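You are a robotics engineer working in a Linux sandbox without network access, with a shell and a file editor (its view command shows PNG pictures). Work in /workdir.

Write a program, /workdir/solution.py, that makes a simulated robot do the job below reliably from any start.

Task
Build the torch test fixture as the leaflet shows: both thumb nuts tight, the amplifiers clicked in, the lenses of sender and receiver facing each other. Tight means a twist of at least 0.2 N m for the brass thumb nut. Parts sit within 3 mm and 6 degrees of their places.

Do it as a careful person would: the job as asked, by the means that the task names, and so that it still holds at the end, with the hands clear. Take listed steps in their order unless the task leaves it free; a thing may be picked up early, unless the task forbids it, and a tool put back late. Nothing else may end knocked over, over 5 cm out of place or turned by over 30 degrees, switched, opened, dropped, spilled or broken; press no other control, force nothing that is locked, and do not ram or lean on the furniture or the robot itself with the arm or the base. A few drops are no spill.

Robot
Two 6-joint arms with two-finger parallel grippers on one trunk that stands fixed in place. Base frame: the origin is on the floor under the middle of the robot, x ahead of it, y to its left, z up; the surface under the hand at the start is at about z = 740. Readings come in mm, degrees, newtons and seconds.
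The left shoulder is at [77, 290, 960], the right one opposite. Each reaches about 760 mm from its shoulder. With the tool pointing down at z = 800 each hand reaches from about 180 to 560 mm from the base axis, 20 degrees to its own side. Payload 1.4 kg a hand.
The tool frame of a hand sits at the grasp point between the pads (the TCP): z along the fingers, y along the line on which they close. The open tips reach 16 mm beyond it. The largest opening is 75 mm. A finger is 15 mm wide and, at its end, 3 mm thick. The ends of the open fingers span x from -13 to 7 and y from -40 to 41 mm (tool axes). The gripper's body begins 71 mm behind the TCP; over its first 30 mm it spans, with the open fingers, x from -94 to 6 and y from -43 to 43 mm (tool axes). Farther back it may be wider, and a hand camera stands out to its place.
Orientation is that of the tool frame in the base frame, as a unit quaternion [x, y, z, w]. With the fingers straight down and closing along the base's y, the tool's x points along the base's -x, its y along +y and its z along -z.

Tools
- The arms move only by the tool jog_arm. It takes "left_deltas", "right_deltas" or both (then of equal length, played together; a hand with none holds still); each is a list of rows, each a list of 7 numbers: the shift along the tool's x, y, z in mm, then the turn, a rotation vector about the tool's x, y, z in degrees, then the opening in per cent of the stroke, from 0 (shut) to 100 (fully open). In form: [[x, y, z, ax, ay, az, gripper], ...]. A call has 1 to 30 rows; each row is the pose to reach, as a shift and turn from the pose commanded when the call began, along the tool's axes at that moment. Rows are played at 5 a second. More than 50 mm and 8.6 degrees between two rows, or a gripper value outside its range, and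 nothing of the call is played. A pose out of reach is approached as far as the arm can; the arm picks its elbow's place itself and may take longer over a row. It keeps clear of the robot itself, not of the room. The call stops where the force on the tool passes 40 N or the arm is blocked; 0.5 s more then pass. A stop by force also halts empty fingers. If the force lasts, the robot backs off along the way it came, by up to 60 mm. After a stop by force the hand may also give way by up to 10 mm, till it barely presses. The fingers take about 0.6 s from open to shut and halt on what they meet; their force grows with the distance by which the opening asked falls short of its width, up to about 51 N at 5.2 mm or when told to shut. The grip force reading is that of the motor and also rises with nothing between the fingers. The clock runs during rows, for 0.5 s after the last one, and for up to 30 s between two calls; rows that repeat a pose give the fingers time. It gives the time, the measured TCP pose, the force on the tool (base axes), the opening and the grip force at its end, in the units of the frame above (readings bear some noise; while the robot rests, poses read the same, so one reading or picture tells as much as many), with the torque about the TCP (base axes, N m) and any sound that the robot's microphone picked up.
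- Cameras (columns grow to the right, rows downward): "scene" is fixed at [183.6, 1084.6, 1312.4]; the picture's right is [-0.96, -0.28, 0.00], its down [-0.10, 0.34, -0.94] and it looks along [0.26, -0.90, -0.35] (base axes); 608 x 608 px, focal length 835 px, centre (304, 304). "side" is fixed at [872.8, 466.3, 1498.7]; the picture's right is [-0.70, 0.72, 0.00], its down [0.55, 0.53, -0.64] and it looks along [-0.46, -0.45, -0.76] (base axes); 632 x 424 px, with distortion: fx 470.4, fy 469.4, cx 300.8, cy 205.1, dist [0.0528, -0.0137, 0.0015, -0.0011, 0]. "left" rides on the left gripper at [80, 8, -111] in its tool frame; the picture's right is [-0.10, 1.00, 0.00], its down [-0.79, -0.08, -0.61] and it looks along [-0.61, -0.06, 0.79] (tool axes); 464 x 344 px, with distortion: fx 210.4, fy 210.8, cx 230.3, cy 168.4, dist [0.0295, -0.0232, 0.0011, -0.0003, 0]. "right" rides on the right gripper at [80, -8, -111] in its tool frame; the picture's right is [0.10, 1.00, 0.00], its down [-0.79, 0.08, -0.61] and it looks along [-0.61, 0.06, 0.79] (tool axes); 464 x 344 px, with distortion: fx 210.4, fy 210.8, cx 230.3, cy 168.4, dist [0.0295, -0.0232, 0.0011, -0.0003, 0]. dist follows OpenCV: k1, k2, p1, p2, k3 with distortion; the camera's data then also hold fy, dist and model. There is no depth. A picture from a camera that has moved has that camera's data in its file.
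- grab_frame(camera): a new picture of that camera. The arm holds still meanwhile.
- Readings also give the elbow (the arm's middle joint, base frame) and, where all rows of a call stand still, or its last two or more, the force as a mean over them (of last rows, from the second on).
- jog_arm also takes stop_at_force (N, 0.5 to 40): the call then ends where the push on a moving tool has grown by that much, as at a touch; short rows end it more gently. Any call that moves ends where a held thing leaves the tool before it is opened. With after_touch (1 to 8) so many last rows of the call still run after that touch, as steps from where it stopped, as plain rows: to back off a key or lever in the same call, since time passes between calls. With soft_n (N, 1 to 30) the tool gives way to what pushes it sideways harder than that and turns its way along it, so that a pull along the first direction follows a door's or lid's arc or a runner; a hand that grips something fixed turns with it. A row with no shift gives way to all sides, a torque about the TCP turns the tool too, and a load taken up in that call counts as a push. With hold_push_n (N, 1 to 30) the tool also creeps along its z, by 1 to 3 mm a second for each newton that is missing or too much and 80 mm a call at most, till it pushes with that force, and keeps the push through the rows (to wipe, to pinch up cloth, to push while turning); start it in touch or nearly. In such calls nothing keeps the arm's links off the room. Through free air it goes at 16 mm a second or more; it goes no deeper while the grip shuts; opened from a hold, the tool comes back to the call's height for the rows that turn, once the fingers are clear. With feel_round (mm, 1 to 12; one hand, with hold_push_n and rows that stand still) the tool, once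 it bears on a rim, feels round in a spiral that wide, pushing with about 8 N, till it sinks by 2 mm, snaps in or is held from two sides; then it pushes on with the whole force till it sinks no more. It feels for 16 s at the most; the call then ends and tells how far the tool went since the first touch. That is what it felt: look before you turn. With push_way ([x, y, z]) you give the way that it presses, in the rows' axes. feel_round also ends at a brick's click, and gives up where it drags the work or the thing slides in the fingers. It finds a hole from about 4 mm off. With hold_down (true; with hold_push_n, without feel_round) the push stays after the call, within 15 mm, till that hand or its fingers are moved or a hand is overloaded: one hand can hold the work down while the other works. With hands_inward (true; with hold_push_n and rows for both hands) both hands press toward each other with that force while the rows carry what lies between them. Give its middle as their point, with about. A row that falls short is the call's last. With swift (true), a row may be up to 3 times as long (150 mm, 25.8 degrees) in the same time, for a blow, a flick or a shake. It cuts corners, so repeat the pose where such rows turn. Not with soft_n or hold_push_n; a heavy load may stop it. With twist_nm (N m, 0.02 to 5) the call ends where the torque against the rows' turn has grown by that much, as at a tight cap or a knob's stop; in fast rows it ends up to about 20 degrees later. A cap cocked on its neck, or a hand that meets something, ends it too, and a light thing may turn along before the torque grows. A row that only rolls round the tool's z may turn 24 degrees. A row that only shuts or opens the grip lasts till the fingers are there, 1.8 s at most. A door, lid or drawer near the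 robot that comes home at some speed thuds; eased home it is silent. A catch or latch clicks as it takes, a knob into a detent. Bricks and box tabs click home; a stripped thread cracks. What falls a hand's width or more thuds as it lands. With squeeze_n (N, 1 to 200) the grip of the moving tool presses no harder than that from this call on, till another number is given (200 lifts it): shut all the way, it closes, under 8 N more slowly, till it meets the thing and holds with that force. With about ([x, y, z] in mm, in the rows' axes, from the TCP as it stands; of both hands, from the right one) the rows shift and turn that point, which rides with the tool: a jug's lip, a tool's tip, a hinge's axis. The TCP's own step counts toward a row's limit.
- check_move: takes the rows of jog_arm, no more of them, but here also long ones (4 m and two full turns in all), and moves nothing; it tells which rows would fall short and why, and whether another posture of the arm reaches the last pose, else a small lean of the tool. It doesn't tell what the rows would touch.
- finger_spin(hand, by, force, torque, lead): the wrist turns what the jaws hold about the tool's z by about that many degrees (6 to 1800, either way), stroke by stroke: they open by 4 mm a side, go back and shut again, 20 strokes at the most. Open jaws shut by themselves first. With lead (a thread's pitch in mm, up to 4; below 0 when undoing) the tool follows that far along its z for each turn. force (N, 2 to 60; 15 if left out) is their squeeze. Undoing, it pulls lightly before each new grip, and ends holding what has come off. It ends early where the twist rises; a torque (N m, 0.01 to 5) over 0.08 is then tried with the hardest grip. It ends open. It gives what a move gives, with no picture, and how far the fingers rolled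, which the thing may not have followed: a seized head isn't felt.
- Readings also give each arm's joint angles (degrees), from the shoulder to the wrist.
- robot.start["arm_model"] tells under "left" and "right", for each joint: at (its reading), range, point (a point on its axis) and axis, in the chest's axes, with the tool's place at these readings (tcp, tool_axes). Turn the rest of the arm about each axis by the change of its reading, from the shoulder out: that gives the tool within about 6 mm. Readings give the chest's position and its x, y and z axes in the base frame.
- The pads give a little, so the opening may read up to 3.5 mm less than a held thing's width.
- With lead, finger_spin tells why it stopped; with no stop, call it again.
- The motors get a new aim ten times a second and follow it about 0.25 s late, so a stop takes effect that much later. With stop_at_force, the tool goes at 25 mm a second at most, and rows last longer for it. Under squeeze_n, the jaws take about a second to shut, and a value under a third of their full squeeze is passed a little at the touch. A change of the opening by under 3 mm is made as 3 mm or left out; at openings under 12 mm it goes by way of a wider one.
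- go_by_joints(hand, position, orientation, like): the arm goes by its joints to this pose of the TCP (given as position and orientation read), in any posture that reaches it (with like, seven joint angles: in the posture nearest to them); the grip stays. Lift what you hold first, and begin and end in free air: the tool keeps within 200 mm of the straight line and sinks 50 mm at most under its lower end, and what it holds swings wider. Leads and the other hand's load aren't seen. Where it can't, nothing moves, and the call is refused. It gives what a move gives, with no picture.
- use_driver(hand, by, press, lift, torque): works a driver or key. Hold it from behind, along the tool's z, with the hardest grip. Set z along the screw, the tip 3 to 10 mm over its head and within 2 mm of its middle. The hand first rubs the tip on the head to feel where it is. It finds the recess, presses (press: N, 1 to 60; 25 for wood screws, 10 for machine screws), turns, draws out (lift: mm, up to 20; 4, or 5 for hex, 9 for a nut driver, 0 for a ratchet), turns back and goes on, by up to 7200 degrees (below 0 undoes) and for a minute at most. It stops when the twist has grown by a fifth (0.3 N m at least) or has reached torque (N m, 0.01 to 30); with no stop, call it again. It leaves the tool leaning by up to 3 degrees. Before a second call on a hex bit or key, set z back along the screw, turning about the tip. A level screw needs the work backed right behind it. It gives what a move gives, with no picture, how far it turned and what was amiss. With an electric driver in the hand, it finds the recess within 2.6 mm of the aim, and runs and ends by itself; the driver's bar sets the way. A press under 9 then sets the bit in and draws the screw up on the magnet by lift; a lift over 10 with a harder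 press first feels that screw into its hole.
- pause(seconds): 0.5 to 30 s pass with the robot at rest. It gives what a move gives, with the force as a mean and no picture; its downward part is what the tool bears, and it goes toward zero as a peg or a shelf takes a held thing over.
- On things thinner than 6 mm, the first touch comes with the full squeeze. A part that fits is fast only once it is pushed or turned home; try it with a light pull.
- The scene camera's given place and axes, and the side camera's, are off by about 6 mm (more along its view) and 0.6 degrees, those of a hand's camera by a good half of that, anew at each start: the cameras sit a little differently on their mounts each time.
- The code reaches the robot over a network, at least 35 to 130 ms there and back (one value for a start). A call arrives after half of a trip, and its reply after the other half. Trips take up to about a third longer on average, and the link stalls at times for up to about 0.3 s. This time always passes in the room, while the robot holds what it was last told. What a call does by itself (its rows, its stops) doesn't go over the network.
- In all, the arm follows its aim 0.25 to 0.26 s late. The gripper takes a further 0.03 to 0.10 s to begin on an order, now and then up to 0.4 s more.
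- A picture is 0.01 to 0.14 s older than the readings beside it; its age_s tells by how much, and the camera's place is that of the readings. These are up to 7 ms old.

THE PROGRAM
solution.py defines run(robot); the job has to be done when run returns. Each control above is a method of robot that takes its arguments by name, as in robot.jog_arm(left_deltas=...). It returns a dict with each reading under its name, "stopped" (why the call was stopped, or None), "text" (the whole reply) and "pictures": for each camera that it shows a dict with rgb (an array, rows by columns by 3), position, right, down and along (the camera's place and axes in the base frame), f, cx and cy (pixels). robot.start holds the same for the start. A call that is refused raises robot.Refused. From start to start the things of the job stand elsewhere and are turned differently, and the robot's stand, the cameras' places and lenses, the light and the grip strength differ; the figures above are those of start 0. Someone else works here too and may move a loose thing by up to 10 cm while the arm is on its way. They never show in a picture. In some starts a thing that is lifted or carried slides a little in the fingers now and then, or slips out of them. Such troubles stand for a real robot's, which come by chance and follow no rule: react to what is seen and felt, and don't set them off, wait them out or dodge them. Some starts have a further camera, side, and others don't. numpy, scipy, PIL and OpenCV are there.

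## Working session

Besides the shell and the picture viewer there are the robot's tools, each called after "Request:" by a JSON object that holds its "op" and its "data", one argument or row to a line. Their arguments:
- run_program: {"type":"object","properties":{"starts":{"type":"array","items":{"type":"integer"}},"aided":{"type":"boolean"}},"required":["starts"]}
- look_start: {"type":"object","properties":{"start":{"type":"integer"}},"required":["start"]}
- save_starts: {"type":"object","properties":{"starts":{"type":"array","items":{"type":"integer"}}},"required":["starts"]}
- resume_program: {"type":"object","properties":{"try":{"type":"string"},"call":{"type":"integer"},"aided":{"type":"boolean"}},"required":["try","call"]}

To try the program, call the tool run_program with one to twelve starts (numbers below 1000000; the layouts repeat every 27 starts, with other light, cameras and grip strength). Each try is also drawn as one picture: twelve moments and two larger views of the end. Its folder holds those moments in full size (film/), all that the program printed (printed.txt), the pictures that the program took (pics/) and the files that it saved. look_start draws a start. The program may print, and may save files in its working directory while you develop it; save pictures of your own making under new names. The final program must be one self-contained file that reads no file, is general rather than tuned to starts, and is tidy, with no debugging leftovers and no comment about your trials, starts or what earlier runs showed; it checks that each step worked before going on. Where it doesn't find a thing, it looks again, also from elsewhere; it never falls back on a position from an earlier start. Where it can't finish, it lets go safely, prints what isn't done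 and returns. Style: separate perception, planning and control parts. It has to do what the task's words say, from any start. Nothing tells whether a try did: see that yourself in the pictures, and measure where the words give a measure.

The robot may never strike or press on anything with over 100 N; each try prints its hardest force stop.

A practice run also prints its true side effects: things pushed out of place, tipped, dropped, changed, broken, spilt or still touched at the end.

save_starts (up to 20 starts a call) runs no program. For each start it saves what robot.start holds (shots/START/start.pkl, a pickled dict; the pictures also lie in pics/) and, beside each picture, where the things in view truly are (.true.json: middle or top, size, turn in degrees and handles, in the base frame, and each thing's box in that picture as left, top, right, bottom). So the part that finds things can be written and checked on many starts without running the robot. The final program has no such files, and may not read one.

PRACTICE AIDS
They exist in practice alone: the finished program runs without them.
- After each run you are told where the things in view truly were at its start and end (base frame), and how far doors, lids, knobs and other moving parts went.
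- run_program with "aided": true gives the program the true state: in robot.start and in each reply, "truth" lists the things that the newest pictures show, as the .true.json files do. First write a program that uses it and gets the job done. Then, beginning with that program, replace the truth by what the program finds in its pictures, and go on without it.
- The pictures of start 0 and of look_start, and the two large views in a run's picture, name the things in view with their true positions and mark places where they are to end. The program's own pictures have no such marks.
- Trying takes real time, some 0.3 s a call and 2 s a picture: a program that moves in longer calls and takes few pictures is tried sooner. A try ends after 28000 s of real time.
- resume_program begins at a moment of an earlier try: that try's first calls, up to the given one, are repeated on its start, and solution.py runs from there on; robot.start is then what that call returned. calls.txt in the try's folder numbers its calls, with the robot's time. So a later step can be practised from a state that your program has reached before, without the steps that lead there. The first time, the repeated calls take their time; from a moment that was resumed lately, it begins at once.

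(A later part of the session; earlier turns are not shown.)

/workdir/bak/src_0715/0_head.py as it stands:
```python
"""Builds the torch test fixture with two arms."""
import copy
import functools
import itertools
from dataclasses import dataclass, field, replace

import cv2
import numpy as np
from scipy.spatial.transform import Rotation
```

```bash
cd /workdir && cat src/0_head.py src/a_geometry.py src/b_things.py src/c_arm.py
```

```text
"""Builds the torch test fixture with two arms."""
import collections
import copy
import functools
import itertools
from dataclasses import dataclass, field, replace

import cv2
import numpy as np
from scipy.spatial.transform import Rotation

# ----------------------------------------------------------------------------
# Geometry: poses, solids and rays (mm and degrees)
# ----------------------------------------------------------------------------
EX, EY, EZ = np.eye(3)


def unit(v):
    v = np.asarray(v, float)
    return v / np.maximum(np.linalg.norm(v, axis=-1, keepdims=True), 1e-12)


def turn(vector):
    """Rotation matrices of rotation vectors."""
    return Rotation.from_rotvec(np.array(vector, float), degrees=True).as_matrix()


def turn_vector(rotation):
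    return Rotation.from_matrix(rotation).as_rotvec(degrees=True)


def about(axis, angle):
    """Rotation matrices about a coordinate axis (0, 1 or 2)."""
    angle = np.radians(angle)
    i, j = (axis + 1) % 3, (axis + 2) % 3
    r = np.zeros(np.shape(angle) + (3, 3))
    r[..., axis, axis] = 1
    r[..., i, i] = r[..., j, j] = np.cos(angle)
    r[..., j, i] = np.sin(angle)
    r[..., i, j] = -np.sin(angle)
    return r


def pose(position=(0, 0, 0), rotation=np.eye(3)):
    position, rotation = np.asarray(position, float), np.asarray(rotation, float)
    t = np.zeros(np.broadcast_shapes(position.shape[:-1], rotation.shape[:-2]) + (4, 4))
    t[..., :3, :3], t[..., :3, 3], t[..., 3, 3] = rotation, position, 1
    return t


def inverse(t):
    back = np.swapaxes(t[..., :3, :3], -1, -2)
    return pose(-(back @ t[..., :3, 3:])[..., 0], back)


def apply(t, points):
    return np.asarray(points, float) @ np.swapaxes(t[..., :3, :3], -1, -2) + (
        t[:3, 3] if t.ndim == 2 else t[..., None, :3, 3])


def shifted(t, shift):
    out = np.array(t)
    out[..., :3, 3] += shift
    return out


def nudged(t, twist):
    """A pose shifted by twist[:3] and turned about its own origin by twist[3:], in outer axes."""
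    twist = np.asarray(twist, float)
    return pose(t[..., :3, 3] + twist[..., :3], turn(twist[..., 3:]) @ t[..., :3, :3])


def twist_between(a, b):
    rotation = b[..., :3, :3] @ np.swapaxes(a[..., :3, :3], -1, -2)
    return np.concatenate([b[..., :3, 3] - a[..., :3, 3], turn_vector(rotation)], -1)


def carry_over(offset):
    """Takes a twist about one point to the same twist about a point that lies offset from it."""
    matrix = np.eye(6)
    matrix[:3, 3:] = np.radians(np.cross(np.eye(3), offset)).T
    return matrix


def doubt_of(shift, rotation, axes=np.eye(3)):
    """The covariance of a twist, from its deviations along and about the given axes."""
    both = np.kron(np.eye(2), axes) * np.r_[np.ones(3) * shift, np.ones(3) * rotation]
    return both @ both.T


def angle_between(a, b):
    return np.degrees(np.arccos(np.clip(np.sum(unit(a) * unit(b), -1), -1, 1)))


def swing(a, b):
    """The smallest rotation that takes direction a to direction b."""
    axis = np.cross(a, b)
    if np.linalg.norm(axis) < 1e-9:
        axis = np.cross(a, EX if abs(a[0]) < 0.9 else EY)
    return turn(unit(axis) * angle_between(a, b))


class Shape:
    """A union of boxes and cylinders, each of one material."""

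    FIELDS = ("round", "axes", "centre", "half", "material")

    def __init__(self, *arrays):
        self.round, self.axes, self.centre, self.half, self.material = arrays

    def __len__(self):
        return len(self.round)

    def __add__(self, other):
        return Shape(*(np.concatenate([getattr(self, f), getattr(other, f)]) for f in self.FIELDS))

    def __getitem__(self, which):
        return Shape(*(getattr(self, f)[which] for f in self.FIELDS))

    def at(self, t):
        return Shape(self.round, t[:3, :3] @ self.axes, apply(t, self.centre), self.half, self.material)

    def grown(self, margin):
        return Shape(self.round, self.axes, self.centre, self.half + margin, self.material)

    def cast(self, origin, rays):
        """Distance to, and index of, the first solid on each unit ray (inf and -1 for none)."""
        offset = self.centre - origin
        miss = np.sum(offset ** 2, 1) - (rays @ offset.T) ** 2
        ray, solid = np.nonzero(miss < np.sum(self.half ** 2, 1))
        o = -np.einsum("mi,mij->mj", offset, self.axes)[solid]
        d = np.einsum("ni,nij->nj", rays[ray], self.axes[solid])
        d[np.abs(d) < 1e-9] = 1e-9
        half = self.half[solid]
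        near, far = (-np.sign(d) * half - o) / d, (np.sign(d) * half - o) / d
        a = d[:, 0] ** 2 + d[:, 1] ** 2
        b = (o[:, 0] * d[:, 0] + o[:, 1] * d[:, 1]) / a
        square = b ** 2 - (o[:, 0] ** 2 + o[:, 1] ** 2 - half[:, 0] ** 2) / a
        root, curved = np.sqrt(np.abs(square)), self.round[solid]
        enter = np.where(curved, np.maximum(-b - root, near[:, 2]), near.max(1))
        leave = np.where(curved, np.minimum(-b + root, far[:, 2]), far.min(1))
        hits = np.flatnonzero((enter < leave) & (enter > 0) & (~curved | (square > 0)))
        hits = hits[np.argsort(-enter[hits])]
        depth, index = np.full(len(rays), np.inf), np.full(len(rays), -1)
        depth[ray[hits]], index[ray[hits]] = enter[hits], solid[hits]
        return depth, index

    def distance(self, points, limit=60.0):
        """Signed distance from each point to the shape, up to a limit."""
        flat = np.ascontiguousarray(points.reshape(-1, 3).T, np.float32)
        best = np.full(flat.shape[1], limit, np.float32)
        reach = np.einsum("nij,nj->ni", np.abs(self.axes), self.half) + limit
        low, high = np.float32(self.centre - reach), np.float32(self.centre + reach)
        for i in np.flatnonzero(np.all((low < flat.max(1, initial=-1e9)) & (high > flat.min(1, initial=1e9)), 1)):
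            near = np.flatnonzero(np.all((flat > low[i, :, None]) & (flat < high[i, :, None]), 0))
            out = np.abs(self.axes[i].T @ (flat[:, near] - self.centre[i, :, None]))
            if self.round[i]:
                out[0], out[1] = np.sqrt(out[0] ** 2 + out[1] ** 2), -1e3
            out -= self.half[i, :, None]
            gap = np.sqrt(np.sum(np.maximum(out, 0) ** 2, 0)) + np.minimum(out.max(0), 0)
            best[near] = np.minimum(best[near], gap)
        return best.reshape(points.shape[:-1])

    def lowest(self):
        upward = np.abs(self.axes[:, 2]) * self.half
        drop = np.where(self.round, np.hypot(upward[:, 0], upward[:, 1]) + upward[:, 2], upward.sum(1))
        return np.min(self.centre[:, 2] - drop)

    def skin(self, rings=3):
        """Points on rings round each solid."""
        angle = np.radians(np.arange(0, 360, 45))
        circle = np.c_[np.cos(angle), np.sin(angle)]
        points = []
        for curved, axes, centre, half in zip(self.round, self.axes, self.centre, self.half):
            grid = np.array(list(itertools.product(*(np.linspace(-1, 1, 3 + int(h / 16) // 2 * 2) for h in half[:2]))))
            ring = circle if curved else grid[np.abs(grid).max(1) == 1]
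            local = [np.c_[ring, np.full(len(ring), z)] for z in np.linspace(-1, 1, rings)]
            points.append(np.concatenate(local) * half @ axes.T + centre)
        return np.concatenate(points)

    def outline(self, eye, spacing, creases=False):
        """Points, tangents and solid indices along all that could be an edge when seen from eye.

        The spacing is an angle in radians; creases are the edges between two faces that both show."""
        points, tangents, owners = [], [], []
        for i, (curved, axes, centre, half) in enumerate(zip(self.round, self.axes, self.centre, self.half)):
            local_eye = (eye - centre) @ axes
            step = spacing * max(np.linalg.norm(local_eye), 100.0)
            p, t = (rim_lines if curved else box_lines)(half, local_eye, step, np.logical_or if creases else np.logical_xor)
            points.append(p @ axes.T + centre)
            tangents.append(t @ axes.T)
            owners.append(np.full(len(p), i))
        return np.concatenate(points), np.concatenate(tangents), np.concatenate(owners)


def spread(half_length, step):
    count = int(2 * half_length / step + 0.4)
    return (np.arange(count) - (count - 1) / 2) * (2 * half_length / (count + 0.6))


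def box_lines(half, eye, step, is_edge):
    points, tangents = [np.zeros((0, 3))], [np.zeros((0, 3))]
    for axis in range(3):
        i, j = (axis + 1) % 3, (axis + 2) % 3
        along = spread(half[axis], step)
        for a, b in ((1, 1), (1, -1), (-1, 1), (-1, -1)):
            if is_edge(a * eye[i] > half[i], b * eye[j] > half[j]):
                p = np.empty((len(along), 3))
                p[:, axis], p[:, i], p[:, j] = along, a * half[i], b * half[j]
                points.append(p)
                tangents.append(np.tile(np.eye(3)[axis], (len(p), 1)))
    return np.concatenate(points), np.concatenate(tangents)


def rim_lines(half, eye, step, is_edge):
    radius, height = half[0], half[2]
    angle = np.linspace(0, 2 * np.pi, max(int(2 * np.pi * radius / step), 6), endpoint=False)
    out = np.c_[np.cos(angle), np.sin(angle), 0 * angle]
    facing = out @ eye > radius
    points, tangents = [], []
    for end in (1, -1):
        rim = out[is_edge(facing, end * eye[2] > height)]
        points.append(rim * radius + EZ * end * height)
        tangents.append(np.c_[-rim[:, 1], rim[:, 0], rim[:, 2]])
    away = np.hypot(eye[0], eye[1])
    for side in (1, -1) if away > radius * 1.05 else ():
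        a = np.arctan2(eye[1], eye[0]) + side * np.arccos(radius / away)
        along = spread(height, step)
        points.append(np.outer(along, EZ) + [radius * np.cos(a), radius * np.sin(a), 0])
        tangents.append(np.tile(EZ, (len(along), 1)))
    return np.concatenate(points), np.concatenate(tangents)


def solid(curved, centre, half, material, axes=np.eye(3)):
    return Shape(np.array([curved]), np.array([axes], float), np.array([centre], float),
                 np.array([half], float), np.array([MATERIAL[material]]))


def box(x, y, length, width, low, high, material):
    return solid(False, (x, y, (low + high) / 2), (length / 2, width / 2, (high - low) / 2), material)


def cylinder(x, y, diameter, low, high, material):
    return solid(True, (x, y, (low + high) / 2), (diameter / 2, diameter / 2, (high - low) / 2), material)


def frame(x, y, length, width, wall, low, high, material):
    """Four walls round an opening of the given length and width."""
    return union([box(x + s * (length + wall) / 2, y, wall, width + 2 * wall, low, high, material) for s in (1, -1)]
                 + [box(x, y + s * (width + wall) / 2, length + 2 * wall, wall, low, high, material) for s in (1, -1)])


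def union(shapes):
    return functools.reduce(Shape.__add__, shapes)
# ----------------------------------------------------------------------------
# The things of the job, in the fixture's frame: origin under the middle of the base, x away from the robot
# ----------------------------------------------------------------------------
COLOURS = dict(room=(0, 0, 0), table=(190, 190, 165), mat=(105, 105, 110), cradle=(105, 105, 110),
               base=(155, 160, 160), black=(45, 45, 45), plate=(60, 60, 60), hole=(20, 20, 20), steel=(170, 170, 170),
               red=(180, 55, 45), brass=(150, 115, 30), orange=(215, 115, 45), green=(60, 135, 70),
               yellow=(200, 200, 85), blue=(45, 70, 125), white=(215, 215, 210), glass=(165, 170, 180),
               bore=(100, 100, 100), paper=(215, 215, 205), cloth=(0, 0, 0))
MATERIAL = {name: i for i, name in enumerate(COLOURS)}
VIVID = ("red", "brass", "orange", "green", "yellow", "blue")


def expected_step(inner, outer):
    """The colour step at an edge between two materials: weights for a signed step, or one for a step of any sign."""
    step = np.subtract(COLOURS[inner], COLOURS[outer], dtype=float)
    if inner == outer or {inner, outer} & {"cloth"}:
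        return np.zeros(4)
    if inner == "bore":
        return np.array([-0.58, -0.58, -0.58, 0])
    if inner in VIVID or outer in VIVID:
        return np.r_[unit(step - step.mean()) * 1.2, 0]
    if inner == "glass":
        return np.r_[[-1.2, -0.6, 1.8] if outer == "table" else [0.5, 0.5, 0.5], 0]
    if {inner, outer} & {"steel", "white"}:
        return np.array([0, 0, 0, 0.58])
    return np.r_[unit(step) * 0.58 * (np.linalg.norm(step) > 20 and outer != "room"), 0]


CONTRAST = np.array([[expected_step(inner, outer) for outer in COLOURS] for inner in COLOURS])
TABLE_TOP, MAT_TOP, BASE_TOP = 740.0, 748.0, 762.0
SOCKETS = ((-32.8, -100.3), (33.3, -100.3))
SLOTS = ((-41.8, 15.0), (-41.8, 85.0))
SHORT_STUDS, LONG_STUDS = ((-1.0, -35.0), (33.0, 115.0)), ((-1.0, 115.0), (33.0, -35.0))
SOCKET_TOP, SLOT_TOP, SHORT_STUD_TOP, LONG_STUD_TOP = 776.1, 768.0, 793.0, 805.0
TABLE = box(150, 105, 800, 1590, 700, TABLE_TOP, "table")
WALL = box(0, -740, 1600, 100, 700, 1600, "room")
CLOTHS = union([box(215, 465, 290, 240, TABLE_TOP, 786, "cloth"), box(-70, 465, 220, 250, TABLE_TOP, 785, "cloth"),
                box(-80, 480, 170, 230, TABLE_TOP, 815, "cloth"), box(-15, -475, 110, 250, TABLE_TOP, 775, "cloth"),
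                box(-15, -505, 350, 210, TABLE_TOP, 815, "cloth")])
ROBOT_STAND = union([box(65, 0, 200, 880, 700, 855, "room"), cylinder(0, 0, 130, 855, 1600, "room")]
                    + [cylinder(60, y, 140, 855, 1035, "room") for y in (-300, 300)])  # in the base frame
LEAFLET_WIDTH, LEAFLET_HEIGHT, LEAFLET_LEAN = 420.0, 300.0, 31.0
MAT = box(-60, 0, 279.8, 579.8, TABLE_TOP, MAT_TOP, "mat")
CRADLES = union([box(39, y, 25, 25, MAT_TOP, 755, "cradle") for y in (-253, -199)]
                + [box(-150, y, 74, 10, MAT_TOP, 760, "cradle") for y in (-55, 55)])
BASE = union(
    [box(0, 0, 111.9, 269.9, MAT_TOP, BASE_TOP - 0.1, "cradle"), box(0, 0, 112, 270, BASE_TOP - 0.1, BASE_TOP, "base")]
    + [frame(x, y, 19, 19, 4, BASE_TOP, SOCKET_TOP, "black") for x, y in SOCKETS]
    + [frame(x, y, 15, 41, 3, BASE_TOP, SLOT_TOP, "black") for x, y in SLOTS])
STUDS = union([cylinder(x, y, 6, BASE_TOP, SHORT_STUD_TOP, "steel") for x, y in SHORT_STUDS]
              + [cylinder(x, y, 6, BASE_TOP, LONG_STUD_TOP, "steel") for x, y in LONG_STUDS])
PLATE_ON_CRADLES = pose((-150, 0, 764))

PAD_CENTRE = np.array([-1.0, 0.0, 7.0])
PAD_DEPTHS, LAST_RESORT = {2.0: 0.0, 7.0: 0.04, 10.0: 0.12, 12.5: 0.3}, 1.0


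def pinches(axes, width, centres, penalty=0.0, angles=range(0, 360, 5), depths=PAD_DEPTHS):
    """Rows of (tool pose, width, penalty) for closing along an axis of a part, with the fingers from all sides."""
    rows = []
    for axis, (centre, off_centre), angle, depth in itertools.product(axes, centres.items(), angles, depths):
        down = -EZ if abs(axis[2]) < 0.5 else EX
        rotation = np.c_[np.cross(axis, down), axis, down] @ about(1, angle)
        rows.append((pose(centre - rotation @ (-1, 0, depth), rotation), width, penalty + off_centre + depths[depth]))
    return rows


def heights(*levels):
    """Points on a part's axis to pinch at, the first being the best."""
< truncated lines 324-342 >
...ay(down, float), -EZ) for down in downs]
        self.grasps, self.widths, self.penalties = map(np.array, zip(*grasps))
        self.bottom, self.skin = shape.lowest(), shape.skin()
        self.radius = np.linalg.norm(self.skin, axis=1).max()
        self.patch = shape.centre[shape.material == MATERIAL[colour]][0]

    def offset(self, a, b):
        """The shift from one pose to another, and the turn in degrees that symmetry leaves between them."""
        if self.is_round:
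            angle = angle_between(a[:3, 2], (b @ self.symmetries)[:, :3, 2])
        else:
            angle = np.linalg.norm(twist_between(a, b @ self.symmetries)[:, 3:], axis=1)
        return b[:3, 3] - a[:3, 3], angle.min()


def sensor(name, colour):
    lens = solid(True, (15.3, 0, 6.3), (5, 5, 3), "black", about(1, 90))
    return Kind(name, colour, 0.15, box(0, 0, 24.6, 24.6, -13, 13, colour) + lens + box(0, 0, 19, 19, -13.02, -12, "bore"),
                turns(1), pose(rotation=Rotation.create_group("O").as_matrix()), (-EZ, EZ, -EX, EY, -EY),
                pinches((EY, -EY), 24.6, heights(2)) + pinches((EZ, -EZ), 26, heights(0), 0.2)
                + pinches((EX, -EX), 30.6, {(3, 0, 6): 0}, 0.4))


def end_to_end(length):
    """Pinches along a round or square part's axis, which serve to fetch it out of a tight corner."""
    return pinches((EZ, -EZ), length, heights(0), LAST_RESORT, range(0, 90, 5))


BUFFER = Kind("buffer", "red", 0.05, cylinder(0, 0, 16, -10, 10, "red") + cylinder(0, 0, 7, -10.02, 10.02, "hole"),
              turns(24, True), turns(1), (-EZ, EX), pinches([EY], 16, heights(2, 5, -1)) + end_to_end(20))
PLATE = Kind("nest plate", "plate", 1.3, union(
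    [box(0, 0, 56, 176, -4, 4, "plate"), cylinder(0, 28, 34.6, 3, 4.02, "hole"), cylinder(0, -28, 28.6, 3, 4.02, "hole")]
    + [cylinder(x, y, 7.1, 3, 4.02, "hole") for x in (-17, 17) for y in (-75, 75)]), turns(1), turns(2), [-EZ],
    pinches((EX, -EX), 56, {(0, y, 0): abs(y) / 100 for y in (0, 15, -15, 30, -30)}, 0, range(-45, 46, 5),
            {4.0: 0, 8.0: 0.05})
    + pinches((EY, -EY), 24.4, {(0, -1.5, 0): 0}, LAST_RESORT, range(-40, 41, 5), {9.0: 0}))
NUT = Kind("brass thumb nut", "brass", 0.55, cylinder(0, 0, 26, -3, 9, "brass") + cylinder(0, 0, 16, -9, -3, "brass")
           + cylinder(0, 0, 6, -9.02, 9.02, "hole"), turns(24), turns(1, True), (-EZ, EZ, EX),
           pinches([EY], 26, heights(3.5)) + end_to_end(18))
AMPLIFIER = Kind("fibre amplifier", "yellow", 0.2, box(0, 0, 14, 40, -13.5, 13.5, "yellow"), turns(2), turns(1, True),
                 (-EZ, EZ, EX), pinches([EY], 40, heights(4, 0)) + pinches([EX], 14, heights(5), 0.1)
                 + pinches((EZ, -EZ), 27, heights(0), LAST_RESORT))
NEST = Kind("head nest", "blue", 0.3, cylinder(0, 0, 50, -3, 14, "blue") + cylinder(0, 0, 27.5, -14, -3, "blue"),
            turns(24), turns(1, True), (-EZ, EZ, EX), pinches([EY], 50, heights(6)))
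HOLDER = Kind("barrel holder", "white", 0.5, cylinder(0, 0, 42, -24, 36, "white")
              + cylinder(0, 0, 33.4, -36, -24, "white") + cylinder(0, 0, 34, -24, 36.02, "bore"),
              turns(24), turns(1, True), (-EZ, EZ, EX), pinches([EY], 42, heights(8, 22, -6)))
GAUGE = Kind("setting gauge", "green", 1.8, cylinder(0, 0, 32.8, -46, 24, "steel") + cylinder(0, 0, 22.4, 24, 46, "green"),
             turns(24), turns(1), (-EZ, EX),
             pinches([EY], 22.4, heights(37), 0.1, range(-65, 66, 5), {7.0: 0, 10.0: 0.1})
             + pinches([EY], 32.8, heights(-5, 12)))
POST = Kind("acrylic post", "glass", 0.25, box(0, 0, 17.8, 17.8, -33, 33, "glass"), turns(4, True), turns(1), (-EZ, EX),
            pinches([EY], 17.8, heights(10, 22, 0)) + end_to_end(66))
SENDER, RECEIVER = sensor("beam sender", "orange"), sensor("beam receiver", "green")
STOCK = {PLATE: 1, NEST: 1, SENDER: 1, AMPLIFIER: 2, NUT: 2, BUFFER: 4, GAUGE: 1, RECEIVER: 1, HOLDER: 1, POST: 2}


@dataclass(eq=False)
class Seat:
    """A place of the leaflet: travel is the way from first touch to home, host the seat of the part it rests in."""
    kind: Kind
    centre: tuple
    travel: float
    host: object = None
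    yaw: float = 0.0
    steepest: float = 60.0

    @property
    def pose(self):
        return pose(self.centre, about(2, self.yaw))


def leaflet_steps():
    buffers = [Seat(BUFFER, (x, y, 772), top - BASE_TOP) for top, studs in
               ((SHORT_STUD_TOP, SHORT_STUDS), (LONG_STUD_TOP, LONG_STUDS)) for x, y in studs]
    plate = Seat(PLATE, (16, 40, 786), 23)
    holder = Seat(HOLDER, (16, 68, 814), 12, plate)
    posts = [Seat(POST, (x, y, 795), 14) for x, y in SOCKETS]
    return (buffers + [plate] + [Seat(NUT, (x, y, 799), 15) for x, y in LONG_STUDS]
            + [Seat(AMPLIFIER, (x, y, 775.5), 6, steepest=38) for x, y in SLOTS]
            + [Seat(NEST, (16, 12, 792.5), 11.5, plate), holder, Seat(GAUGE, (16, 68, 836), 60, holder)] + posts[::-1]
            + [Seat(RECEIVER, (*SOCKETS[1], 828), 13, posts[1], 180), Seat(SENDER, (*SOCKETS[0], 828), 13, posts[0])])
# ----------------------------------------------------------------------------
# The arm: six joints (yaw, shoulder, elbow, pitch, sway, roll), the same way round for both hands
# ----------------------------------------------------------------------------
HANDS = {"left": 1, "right": -1}
UPPER_ARM, FOREARM, ELBOW_BEND, WRIST_LINK = 264.0, 252.24, 13.76, 74.0
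WRIST_TO_TCP = np.array([44.0, 0.0, 166.3])
JOINT_LOW = np.array([-100.0, -60, 24, -84, -84, -114])
JOINT_HIGH = np.array([100.0, 112, 168, 85, 84, 114])
STIFFNESS = np.radians([80.0, 80, 80, 10, 10, 10])
ALL_JOINTS, LIGHT_JOINTS = np.ones(6, bool), np.arange(6) != 2
SHOULDER, WRIST_JOINTS = np.arange(6) == 1, np.arange(6) > 2
DOWN = np.diag([-1.0, 1, -1])


def foot(hand):
    return np.array([60.0, 300.0 * HANDS[hand], 960.0])


def chain(q):
    """A point on each joint's axis, the axes, and the tool's pose, seen from the arm's foot."""
    q = np.asarray(q, float)
    yaw = about(2, q[..., 0])
    shoulder = yaw[..., 0] * 20
    elbow = shoulder + (yaw @ about(1, q[..., 1]))[..., 2] * UPPER_ARM
    pitch_point = elbow + (yaw @ about(1, q[..., 1] + q[..., 2] - ELBOW_BEND))[..., 2] * FOREARM
    pitched = yaw @ about(1, q[..., 1] + q[..., 2] + q[..., 3])
    wrist = pitch_point + pitched[..., 2] * WRIST_LINK
    tool = pitched @ about(0, q[..., 4]) @ about(2, q[..., 5])
    points = np.stack([0 * wrist, shoulder, elbow, pitch_point, wrist, wrist], -2)
    axes = np.stack([yaw[..., 2], yaw[..., 1], yaw[..., 1], yaw[..., 1], pitched[..., 0], tool[..., 2]], -2)
    return points, axes, pose(wrist + tool @ WRIST_TO_TCP, tool)


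def tool_at(q):
    return chain(q)[2]


def joints_for(tool):
    """The posture for each tool pose; a pose that is too far gives a straight elbow."""
    wrist = tool[..., :3, 3] - tool[..., :3, :3] @ WRIST_TO_TCP
    yaw = np.degrees(np.arctan2(wrist[..., 1], wrist[..., 0]))
    m = about(2, -yaw) @ tool[..., :3, :3]
    pitch = np.arctan2(m[..., 0, 2], m[..., 2, 2]) % (2 * np.pi)
    out = np.hypot(wrist[..., 0], wrist[..., 1]) - 20 - WRIST_LINK * np.sin(pitch)
    up = wrist[..., 2] - WRIST_LINK * np.cos(pitch)
    bend = np.arccos(np.clip((out ** 2 + up ** 2 - UPPER_ARM ** 2 - FOREARM ** 2) / (2 * UPPER_ARM * FOREARM), -1, 1))
    shoulder = np.degrees(np.arctan2(out, up) - np.arctan2(FOREARM * np.sin(bend), UPPER_ARM + FOREARM * np.cos(bend)))
    elbow = np.degrees(bend) + ELBOW_BEND
    return np.stack([yaw, shoulder, elbow, np.degrees(pitch) - shoulder - elbow,
                     np.degrees(np.arcsin(np.clip(-m[..., 1, 2], -1, 1))),
                     np.degrees(np.arctan2(m[..., 1, 0], m[..., 1, 1]))], -1)


def joint_room(q):
    """Degrees left to the nearest joint limit."""
    return np.minimum(q - JOINT_LOW, JOINT_HIGH - q).min(-1)


def jacobian(q, point=None):
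    """Shift of a point on the tool (mm) and turn of the tool (degrees) for a degree of each joint."""
    points, axes, tool = chain(q)
    point = tool[:3, 3] if point is None else point
    return np.c_[np.radians(np.cross(axes, point - points)), axes].T


def weight_torque(q):
    """The torque of the arm's own weight on each joint, roughly (N m)."""
    points, axes, tool = chain(q)
    centres = np.concatenate([(points[..., :4, :] + points[..., 1:5, :]) / 2,
                              apply(tool, np.array([(0, 0, 20), (3, 0, 70)]) - WRIST_TO_TCP)], -2)
    carried = np.triu(np.tile([0, 1.47, 0.98, 0.47, 0.4, 0.6], (6, 1)))
    levers = carried @ centres - carried.sum(1)[:, None] * points
    return np.sum(np.cross(levers, -0.00981 * EZ) * axes, -1)


def read_joints(hand, reply):
    """The posture from all readings of a reply together, finer than the joint readings alone."""
    angles, side = reply[hand + "_joint angles"], -HANDS[hand]
    q = np.array([side * angles[0], angles[1], angles[3], angles[4], side * (angles[5] - 90), side * angles[6]])
    points, _, tool = chain(q)
    read = pose(reply[hand + "_position"] - foot(hand), Rotation.from_quat(reply[hand + "_orientation"]).as_matrix())
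    elbow = jacobian(q, points[2])[:3] * [1, 1, 0, 0, 0, 0]
    rows = np.r_[np.eye(6) / 0.04, jacobian(q) / np.repeat([0.12, 0.06], 3)[:, None], elbow / 0.3]
    errors = np.r_[np.zeros(6), twist_between(tool, read) / np.repeat([0.12, 0.06], 3),
                   (reply[hand + "_elbow"] - foot(hand) - points[2]) / 0.3]
    return q + np.linalg.lstsq(rows, errors, rcond=None)[0]


def finger_balls():
    """Balls (x, y, z, radius) that fill a finger whose pad lies in y = 0."""
    levels, backs, thicknesses = np.array(
        [(-58, -65, 30), (-45, -42, 24), (-30, -26, 15), (-15, -17, 9), (0, -12, 5), (16, -8, 3)]).T
    balls = []
    for z in (14.7, 11, 7, 2, -4, -11, -20, -31, -44, -58):
        radius = np.interp(z, levels, thicknesses) / 2
        balls += [(x, radius, z, radius) for x in np.linspace(np.interp(z, levels, backs) + radius, 6.3 - radius, 4)]
    return np.array(balls)


FINGER = finger_balls()
PALM = np.array([(x, y, -73, 6) for x in (-88, 0) for y in (-38, -19, 0, 19, 38)]
                + [(x, y, -85, 17) for x in (-77, -44, -11) for y in (-27, 27)]
                + [(-44, 0, -112, 42), (-44, 0, -160, 42)], float)
CAMERA_ARM = np.array([(80, 8, -111, 18), (54, 6, -120, 9), (32, 4, -124, 9), (12, 2, -128, 9)], float)
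RADII = np.r_[FINGER, FINGER, PALM, CAMERA_ARM][:, 3]
FINGERS = np.arange(len(RADII)) < 2 * len(FINGER)
PIECES = np.repeat(range(4), [len(FINGER), len(FINGER), len(PALM), len(CAMERA_ARM)])


def gripper_balls(hand, opening):
    """The centres, in the tool's frame, of the balls that stand for the gripper at each opening."""
    centres = np.r_[FINGER, FINGER * (1, -1, 1, 1), PALM, CAMERA_ARM * (1, HANDS[hand], 1, 1)][:, :3]
    return centres + np.multiply.outer(np.asarray(opening) / 2, np.outer(np.array([1, -1, 0, 0])[PIECES], EY))


def drag(q):
    """The degrees by which each joint trails its aim through friction."""
    return np.array([0.35, 0.35, 0.5, 0.7, 0.85, 0.82]) + np.abs(weight_torque(q)) * (0, 0.11, 0.08, 0.5, 0, 0)


class Calibration:
    """Where a hand truly is in the fixture's frame, learnt from the places at which its camera was seen to stand."""

    OFFSET, FLEX, PLAY, STAND, MOUNT = (slice(6 * i, 6 * i + 6) for i in range(5))
    SPREAD = np.r_[[2.2] * 6, 1e-3, 0.08, 0.12, 0.4, 0.4, 1e-3, 0.15, 0.04, 0.04, 0.04, 0.1, 0.1,
                   15, 15, 5, 0.3, 0.3, 1.0, 2.5, 2.5, 2.5, 0.3, 0.3, 0.3]
    WANDER = np.array([0.12, 0.07, 0.07, 0.12, 0.12, 0.12])

    def __init__(self, stand, mount):
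        self.first_stand, self.first_mount = stand, mount
        self.camera_in_tool = mount
        self.values, self.covariance = np.zeros(30), np.diag(self.SPREAD ** 2)
        self.records, self.drift, self.anchor = [], np.zeros(6), np.zeros(6)

    @property
    def stand(self):
        return nudged(self.first_stand, self.values[self.STAND])

    @property
    def mount(self):
        return nudged(self.first_mount, self.values[self.MOUNT])

    def bend(self, torque, heading):
        return self.values[self.OFFSET] + self.values[self.FLEX] * torque + self.values[self.PLAY] * heading

    def modelled_camera(self, q, torque, heading):
        return self.stand @ tool_at(q + self.bend(torque, heading)) @ self.mount

    def camera(self, q, heading):
        nearness = np.exp(-np.sum((q - self.anchor) ** 2, -1, keepdims=True) / 25 ** 2)
        return nudged(self.modelled_camera(q, weight_torque(q), heading), self.drift * nearness)

    def tool(self, q, heading):
        return self.camera(q, heading) @ inverse(self.camera_in_tool)

    def jacobian(self, q, point):
        """The twist about a point of the fixture's frame for a degree of each joint."""
        stand = self.stand
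        return np.kron(np.eye(2), stand[:3, :3]) @ jacobian(q + self.values[self.OFFSET], apply(inverse(stand), point))

    def rough_joints(self, tools):
        return joints_for(inverse(self.stand) @ tools) - self.bend(np.array([0, 8, 5, 0.5, 0, 0]), 0)

    def joints(self, tool, heading):
        q = self.rough_joints(tool)
        for _ in range(3):
            q = q + self.rough_joints(tool) - self.rough_joints(self.tool(q, heading))
        return q

    def sensitivity(self, q, heading):
        """How the camera's pose changes with each value, and the doubt that no value explains."""
        camera = self.camera(q, heading)
        joints = self.jacobian(q, camera[:3, 3])
        slopes = np.c_[joints, joints * weight_torque(q), joints * heading,
                       carry_over(camera[:3, 3] - self.stand[:3, 3]),
                       np.kron(np.eye(2), (camera @ inverse(self.mount))[:3, :3])]
        return slopes, joints * self.WANDER ** 2 @ joints.T + doubt_of(0.3, 0.05)

    def doubt(self, q, heading):
        slopes, floor = self.sensitivity(q, heading)
        return slopes @ self.covariance @ slopes.T + floor

    def learn(self, q, heading, fit):
        slopes, floor = self.sensitivity(q, heading)
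        weight = np.linalg.solve(np.eye(6) + fit.information @ floor, fit.information)
        self.records.append((q, weight_torque(q), heading, fit.pose, weight, slopes))
        postures, torques, headings, seen, weights, slopes = map(np.array, zip(*self.records))
        for _ in range(4):
            errors = twist_between(self.modelled_camera(postures, torques, headings), seen)
            misfit = np.einsum("ni,nij,nj->n", errors, weights, errors)
            trusted = weights / (1 + misfit / max(15.0, 3 * np.median(misfit)))[:, None, None]
            weighted = np.einsum("nij,nik->njk", slopes, trusted)
            self.covariance = np.linalg.inv(np.einsum("njk,nkl->jl", weighted, slopes) + np.diag(self.SPREAD ** -2.0))
            self.values = self.values + self.covariance @ (
                np.einsum("njk,nk->j", weighted, errors) - self.values / self.SPREAD ** 2)
        self.drift, self.anchor = twist_between(self.modelled_camera(q, torques[-1], heading), fit.pose), q
```

```bash
cd /workdir && sed -n 62,92p src/b_things.py; cat src/f_eyes.py
```

```text
        down = -EZ if abs(axis[2]) < 0.5 else EX
        rotation = np.c_[np.cross(axis, down), axis, down] @ about(1, angle)
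        rows.append((pose(centre - rotation @ (-1, 0, depth), rotation), width, penalty + off_centre + depths[depth]))
    return rows


def heights(*levels):
    """Points on a part's axis to pinch at, the first being the best."""
    return {(0, 0, z): 0.06 * i for i, z in enumerate(levels)}


def turns(count, end_for_end=False):
    """The poses that leave a part looking the same."""
    spun = pose(rotation=about(2, np.arange(count) * 360 / count))
    return np.concatenate([spun, spun @ pose(rotation=about(1, 180))]) if end_for_end else spun


class Kind:
    """A sort of part, about its middle and with z up as built in.

    Symmetries are the turns that change nothing, look-alikes those that change little, downs the ways it can rest."""

    def __init__(self, name, colour, weight, shape, symmetries, look_alikes, downs, grasps):
        self.name, self.colour, self.weight, self.shape = name, colour, weight, shape
        self.symmetries, self.is_round = symmetries, len(symmetries) >= 24
        self.look_alikes = look_alikes[np.trace(look_alikes, axis1=1, axis2=2) < 3.9]
        self.rests = [swing(np.array(down, float), -EZ) for down in downs]
        self.grasps, self.widths, self.penalties = map(np.array, zip(*grasps))
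        self.bottom, self.skin = shape.lowest(), shape.skin()
        self.radius = np.linalg.norm(self.skin, axis=1).max()
        self.patch = shape.centre[shape.material == MATERIAL[colour]][0]
# ----------------------------------------------------------------------------
# Perception: the bench, the cameras and the parts in their pictures
# ----------------------------------------------------------------------------
@dataclass(eq=False)
class Part:
    """One part: where it was last seen and how surely, the views that show it there, and its seat once it is in."""
    kind: Kind
    pose: np.ndarray = None
    views: list = field(default_factory=list)
    belief: float = 0.0
    lead: float = 0.0
    lost: bool = True
    seat: Seat = None
    fastened: bool = False

    @property
    def position(self):
        return self.pose[:3, 3]

    def accept(self, sighting):
        self.pose, self.views, self.lost = sighting.fit.pose, sighting.views, False
        self.belief, self.lead = sighting.belief, sighting.lead

    def lose(self):
        self.views, self.lead, self.lost, self.seat, self.fastened = [], 0.0, True, None, False


class Bench:
    """All that is known to stand on the table. The base lies loose on the mat, so it has a pose of its own."""

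    def __init__(self):
        self.base, self.obstacles = pose(), []
        self.parts = [Part(kind) for kind, count in STOCK.items() for _ in range(count)]

    def landmarks(self):
        return MAT + BASE.at(self.base)

    def surroundings(self, *without):
        return union([TABLE, WALL, CLOTHS, CRADLES, STUDS.at(self.base)] + self.obstacles
                     + [part.kind.shape.at(part.pose) for part in self.parts if not part.lost and part not in without])

    def shape(self, *without):
        return self.landmarks() + self.surroundings(*without)

    def occupant(self, seat):
        return next((part for part in self.parts if seat and part.seat is seat), None)

    def goal(self, seat):
        """Where a seat is now, given how its host has come to sit."""
        goal, host = self.base @ seat.pose, self.occupant(seat.host)
        return shifted(goal, (host.position - apply(self.base, seat.host.centre)) * (1, 1, 0)) if host else goal

    def move_base(self, base):
        for part in self.parts:
            if part.seat:
                part.pose = base @ inverse(self.base) @ part.pose
        self.base = base


class Eyes:
    """Takes pictures, finds from the fixture in them where each camera stands, and fits the parts to them."""

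    def __init__(self, robot, bench, arms):
        self.robot, self.bench, self.arms = robot, bench, {arm.hand: arm for arm in arms}
        self.room_cameras = sorted(set(robot.start["pictures"]) - set(HANDS))
        self.balances, self.fixed = {}, {}

    def find_fixture(self, camera):
        """The fixture's pose in the base frame, by a new picture of a camera; None if that does not show it."""
        view, fits = View(self.robot.grab_frame(camera=camera)["pictures"][camera]), []
        doubt = doubt_of((22, 22, 8), 2.5 if camera in HANDS else (0.5, 0.5, 0.7))
        for x, y in itertools.product(range(360, 670, 50), range(-140, 170, 50)):
            view.pose = shifted(view.given, (-x, -y, 0))
            fits.append(locate_camera(view, MAT + BASE, TABLE, doubt))
        best = max(fits, key=lambda fit: fit.share * (fit.expected > 80))
        return pose(apply(view.given @ inverse(best.pose), EZ * BASE_TOP) * (1, 1, 0)) if best.share > 0.3 else None

    def hide_arms(self, view):
        for arm in self.arms.values():
            centres = apply(arm.tool, gripper_balls(arm.hand, arm.opening))
            for piece in range(3 if view.camera == arm.hand else 4):
                view.free[silhouette(view, centres[PIECES == piece], RADII[PIECES == piece], 1.2) > 100] = 0
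            if view.camera != arm.hand:
                joints = apply(arm.calibration.stand, chain(arm.q)[0])
                for k in range(4):
                    view.free[silhouette(view, joints[k:k + 2], np.array([48.0, 48.0]), 0) > 100] = 0

    def grab(self, camera):
        """A new picture, placed where its camera is believed to stand."""
        arm = self.arms.get(camera)
        if arm:
            arm.settle()
        view = View(self.robot.grab_frame(camera=camera)["pictures"][camera], self.balances.get(camera, np.ones(3)))
        view.camera = camera
        if arm:
            view.posture = arm.q, arm.heading
            view.pose = arm.calibration.camera(*view.posture)
        else:
            view.pose, view.doubt = self.fixed[camera]
        self.hide_arms(view)
        return view

    def locate(self, view, calibration=None, doubt=None):
        """Corrects a view's pose by the landmarks in it, and returns their fit."""
        if calibration:
            view.pose = calibration.camera(*view.posture)
            view.doubt = calibration.doubt(*view.posture) + (0 if doubt is None else doubt)
        landmarks, others = self.bench.landmarks(), self.bench.surroundings()
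        fit = locate_camera(view, landmarks, others, view.doubt)
        if calibration and fit.share < 0.7 and fit.expected > 40:
            wider = locate_camera(view, landmarks, others, view.doubt + doubt_of(3, 0.8))
            if wider.seen > 1.1 * fit.seen + 5:
                fit, view.doubt = wider, view.doubt + doubt_of(3, 0.8)
        view.located = fit.share > 0.35 and fit.seen > 25
        if view.located:
            view.pose, view.doubt = fit.pose, np.linalg.inv(np.linalg.inv(view.doubt) + fit.information)
        return fit

    def look(self, camera):
        view = self.grab(camera)
        if camera in self.arms:
            calibration = self.arms[camera].calibration
            fit = self.locate(view, calibration)
            if view.located:
                calibration.learn(*view.posture, fit)
        return view

    def look_round(self, arm):
        """Views from a hand and from the cameras of the room, with the base's place brought up to date."""
        views = [self.look(camera) for camera in self.fixed]
        self.track_base(views)
        return [self.look(arm.hand)] + views

    def balance(self, views):
        """Evens out a camera's colour cast by the grey of the mat."""
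        gains = [mat_balance(view, self.bench.shape()) for view in views]
        gains = [gain for gain in gains if gain is not None]
        self.balances[views[0].camera] = np.median(gains, 0) if gains else np.ones(3)
        for view in views:
            view.set_balance(self.balances[views[0].camera])

    def calibrate_room_cameras(self, fixture):
        for camera in self.room_cameras:
            self.fixed[camera] = inverse(fixture) @ View(self.robot.start["pictures"][camera]).given, doubt_of(12, 0.7)
        views = [self.grab(camera) for camera in self.fixed]
        for view in views:
            self.locate(view)
            self.fixed[view.camera] = view.pose, view.doubt
            self.balance([view])
            if not view.located:
                del self.fixed[view.camera]
        return [view for view in views if view.located]

    def calibrate(self, arm, views):
        """Learns an arm's errors from its first views; as one view may mislead, the clearest each get to go first."""
        def learn(order, guide=None):
            calibration, merit = copy.deepcopy(arm.calibration), 0.0
            for view in order:
                fit = self.locate(view, guide or calibration, doubt_of(1.5, 0.3))
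                if view.located:
                    calibration.learn(*view.posture, fit)
                    merit += fit.merit
            return merit, calibration

        views = sorted(views, key=lambda view: -self.locate(view, arm.calibration).merit)
        guide = max((learn(views[k:] + views[:k]) for k in range(3)), key=lambda result: result[0])[1]
        calibration = learn(views, guide)[1]
        mount = find_mount(arm.hand, views, calibration.first_mount, arm.opening)
        if mount is None or sum(view.located for view in views) < 0.6 * len(views):
            return False
        arm.calibration, calibration.camera_in_tool = calibration, mount
        self.balance(views)
        return True

    def track_base(self, views):
        """Follows the base where the cameras of the room show that it has slid."""
        views = [view.taken_as_exact() for view in views]
        bench, others = self.bench, MAT + self.bench.surroundings()
        if not views:
            return
        fit = align(views, BASE, bench.base, doubt_of((3, 3, 0.01), (0.01, 0.01, 1.5)), others, (3, 2, 1.2))
        if fit.share < 0.3 and fit.expected > 80:
            doubt = doubt_of((40, 40, 0.01), (0.01, 0.01, 6))
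            fit = max([fit] + [align(views, BASE, bench.base, doubt, others, (4, 2, 1.2), start)
                               for start in search(views[0], BASE, bench.base, doubt, others, 60)], key=lambda f: f.merit)
        slide = twist_between(bench.base, fit.pose)
        if fit.share > 0.3 and slide @ fit.information @ slide > 25 and np.abs(slide * (1, 1, 0, 0, 0, 2.4)).max() > 0.8:
            bench.move_base(fit.pose)

    def sight(self, part, views):
        """A sighting of a part in new views, near where it was; its earlier views count too if it has not moved."""
        kind, others = part.kind, self.bench.shape(part)
        views = sharpest(views, part.position, len(views))
        if not views:
            return None
        finder = Finder(views, others, kind)
        fit = resting_fit(kind, views, part.pose, others, bool(part.seat))
        belief = finder.belief(views, fit)
        other = finder.examine(apply(part.pose, kind.patch)) if belief < SURE_BELIEF else None
        if other and other.belief > belief + 0.2:
            return other
        if np.linalg.norm(fit.pose[:3, 3] - part.position) < 3:
            views = views + sharpest(part.views, part.position, 4)
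        favour = min(part.lead, CLEAR_LEAD / 2 if part.views else CLEAR_LEAD + 1)
        fit, lead = best_look_alike(kind, views, fit.pose, others, favour, bool(part.seat))
        return Sighting(fit, views, max(belief, finder.belief(finder.views, fit)), lead)

    def sight_held(self, arm, views):
        """How the held part sits in the hand, by the hand's view (the first) and others; None if they do not show it."""
        part, others = arm.held, self.bench.shape(arm.held)
        tool = views[0].pose @ inverse(arm.calibration.camera_in_tool)
        views = [views[0].taken_as_exact()] + views[1:]
        grip, axes = tool @ pose(PAD_CENTRE), tool[:3, :3]
        shape = part.kind.shape.at(inverse(pose(PAD_CENTRE)) @ arm.in_hand)
        fit = align(views, shape, grip, doubt_of((1.5, 0.5, 1.5), (0.7, 2.5, 0.7), axes), others, creases=True)
        slid = doubt_of((4, 0.6, 4), (1, 12, 1), axes)
        starts = search(views[0], shape, grip, slid, others, 25)
        other = max((align(views, shape, grip, slid, others, (4, 2.5, 1.5), start, creases=True) for start in starts),
                    key=lambda f: f.merit)
        fit = other if other.merit > fit.merit + 8 + 0.25 * abs(fit.merit) else fit
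        if fit.share < (0.08 if part.kind is POST else 0.2):
            return None
        return inverse(tool) @ fit.pose @ inverse(pose(PAD_CENTRE)) @ arm.in_hand
```

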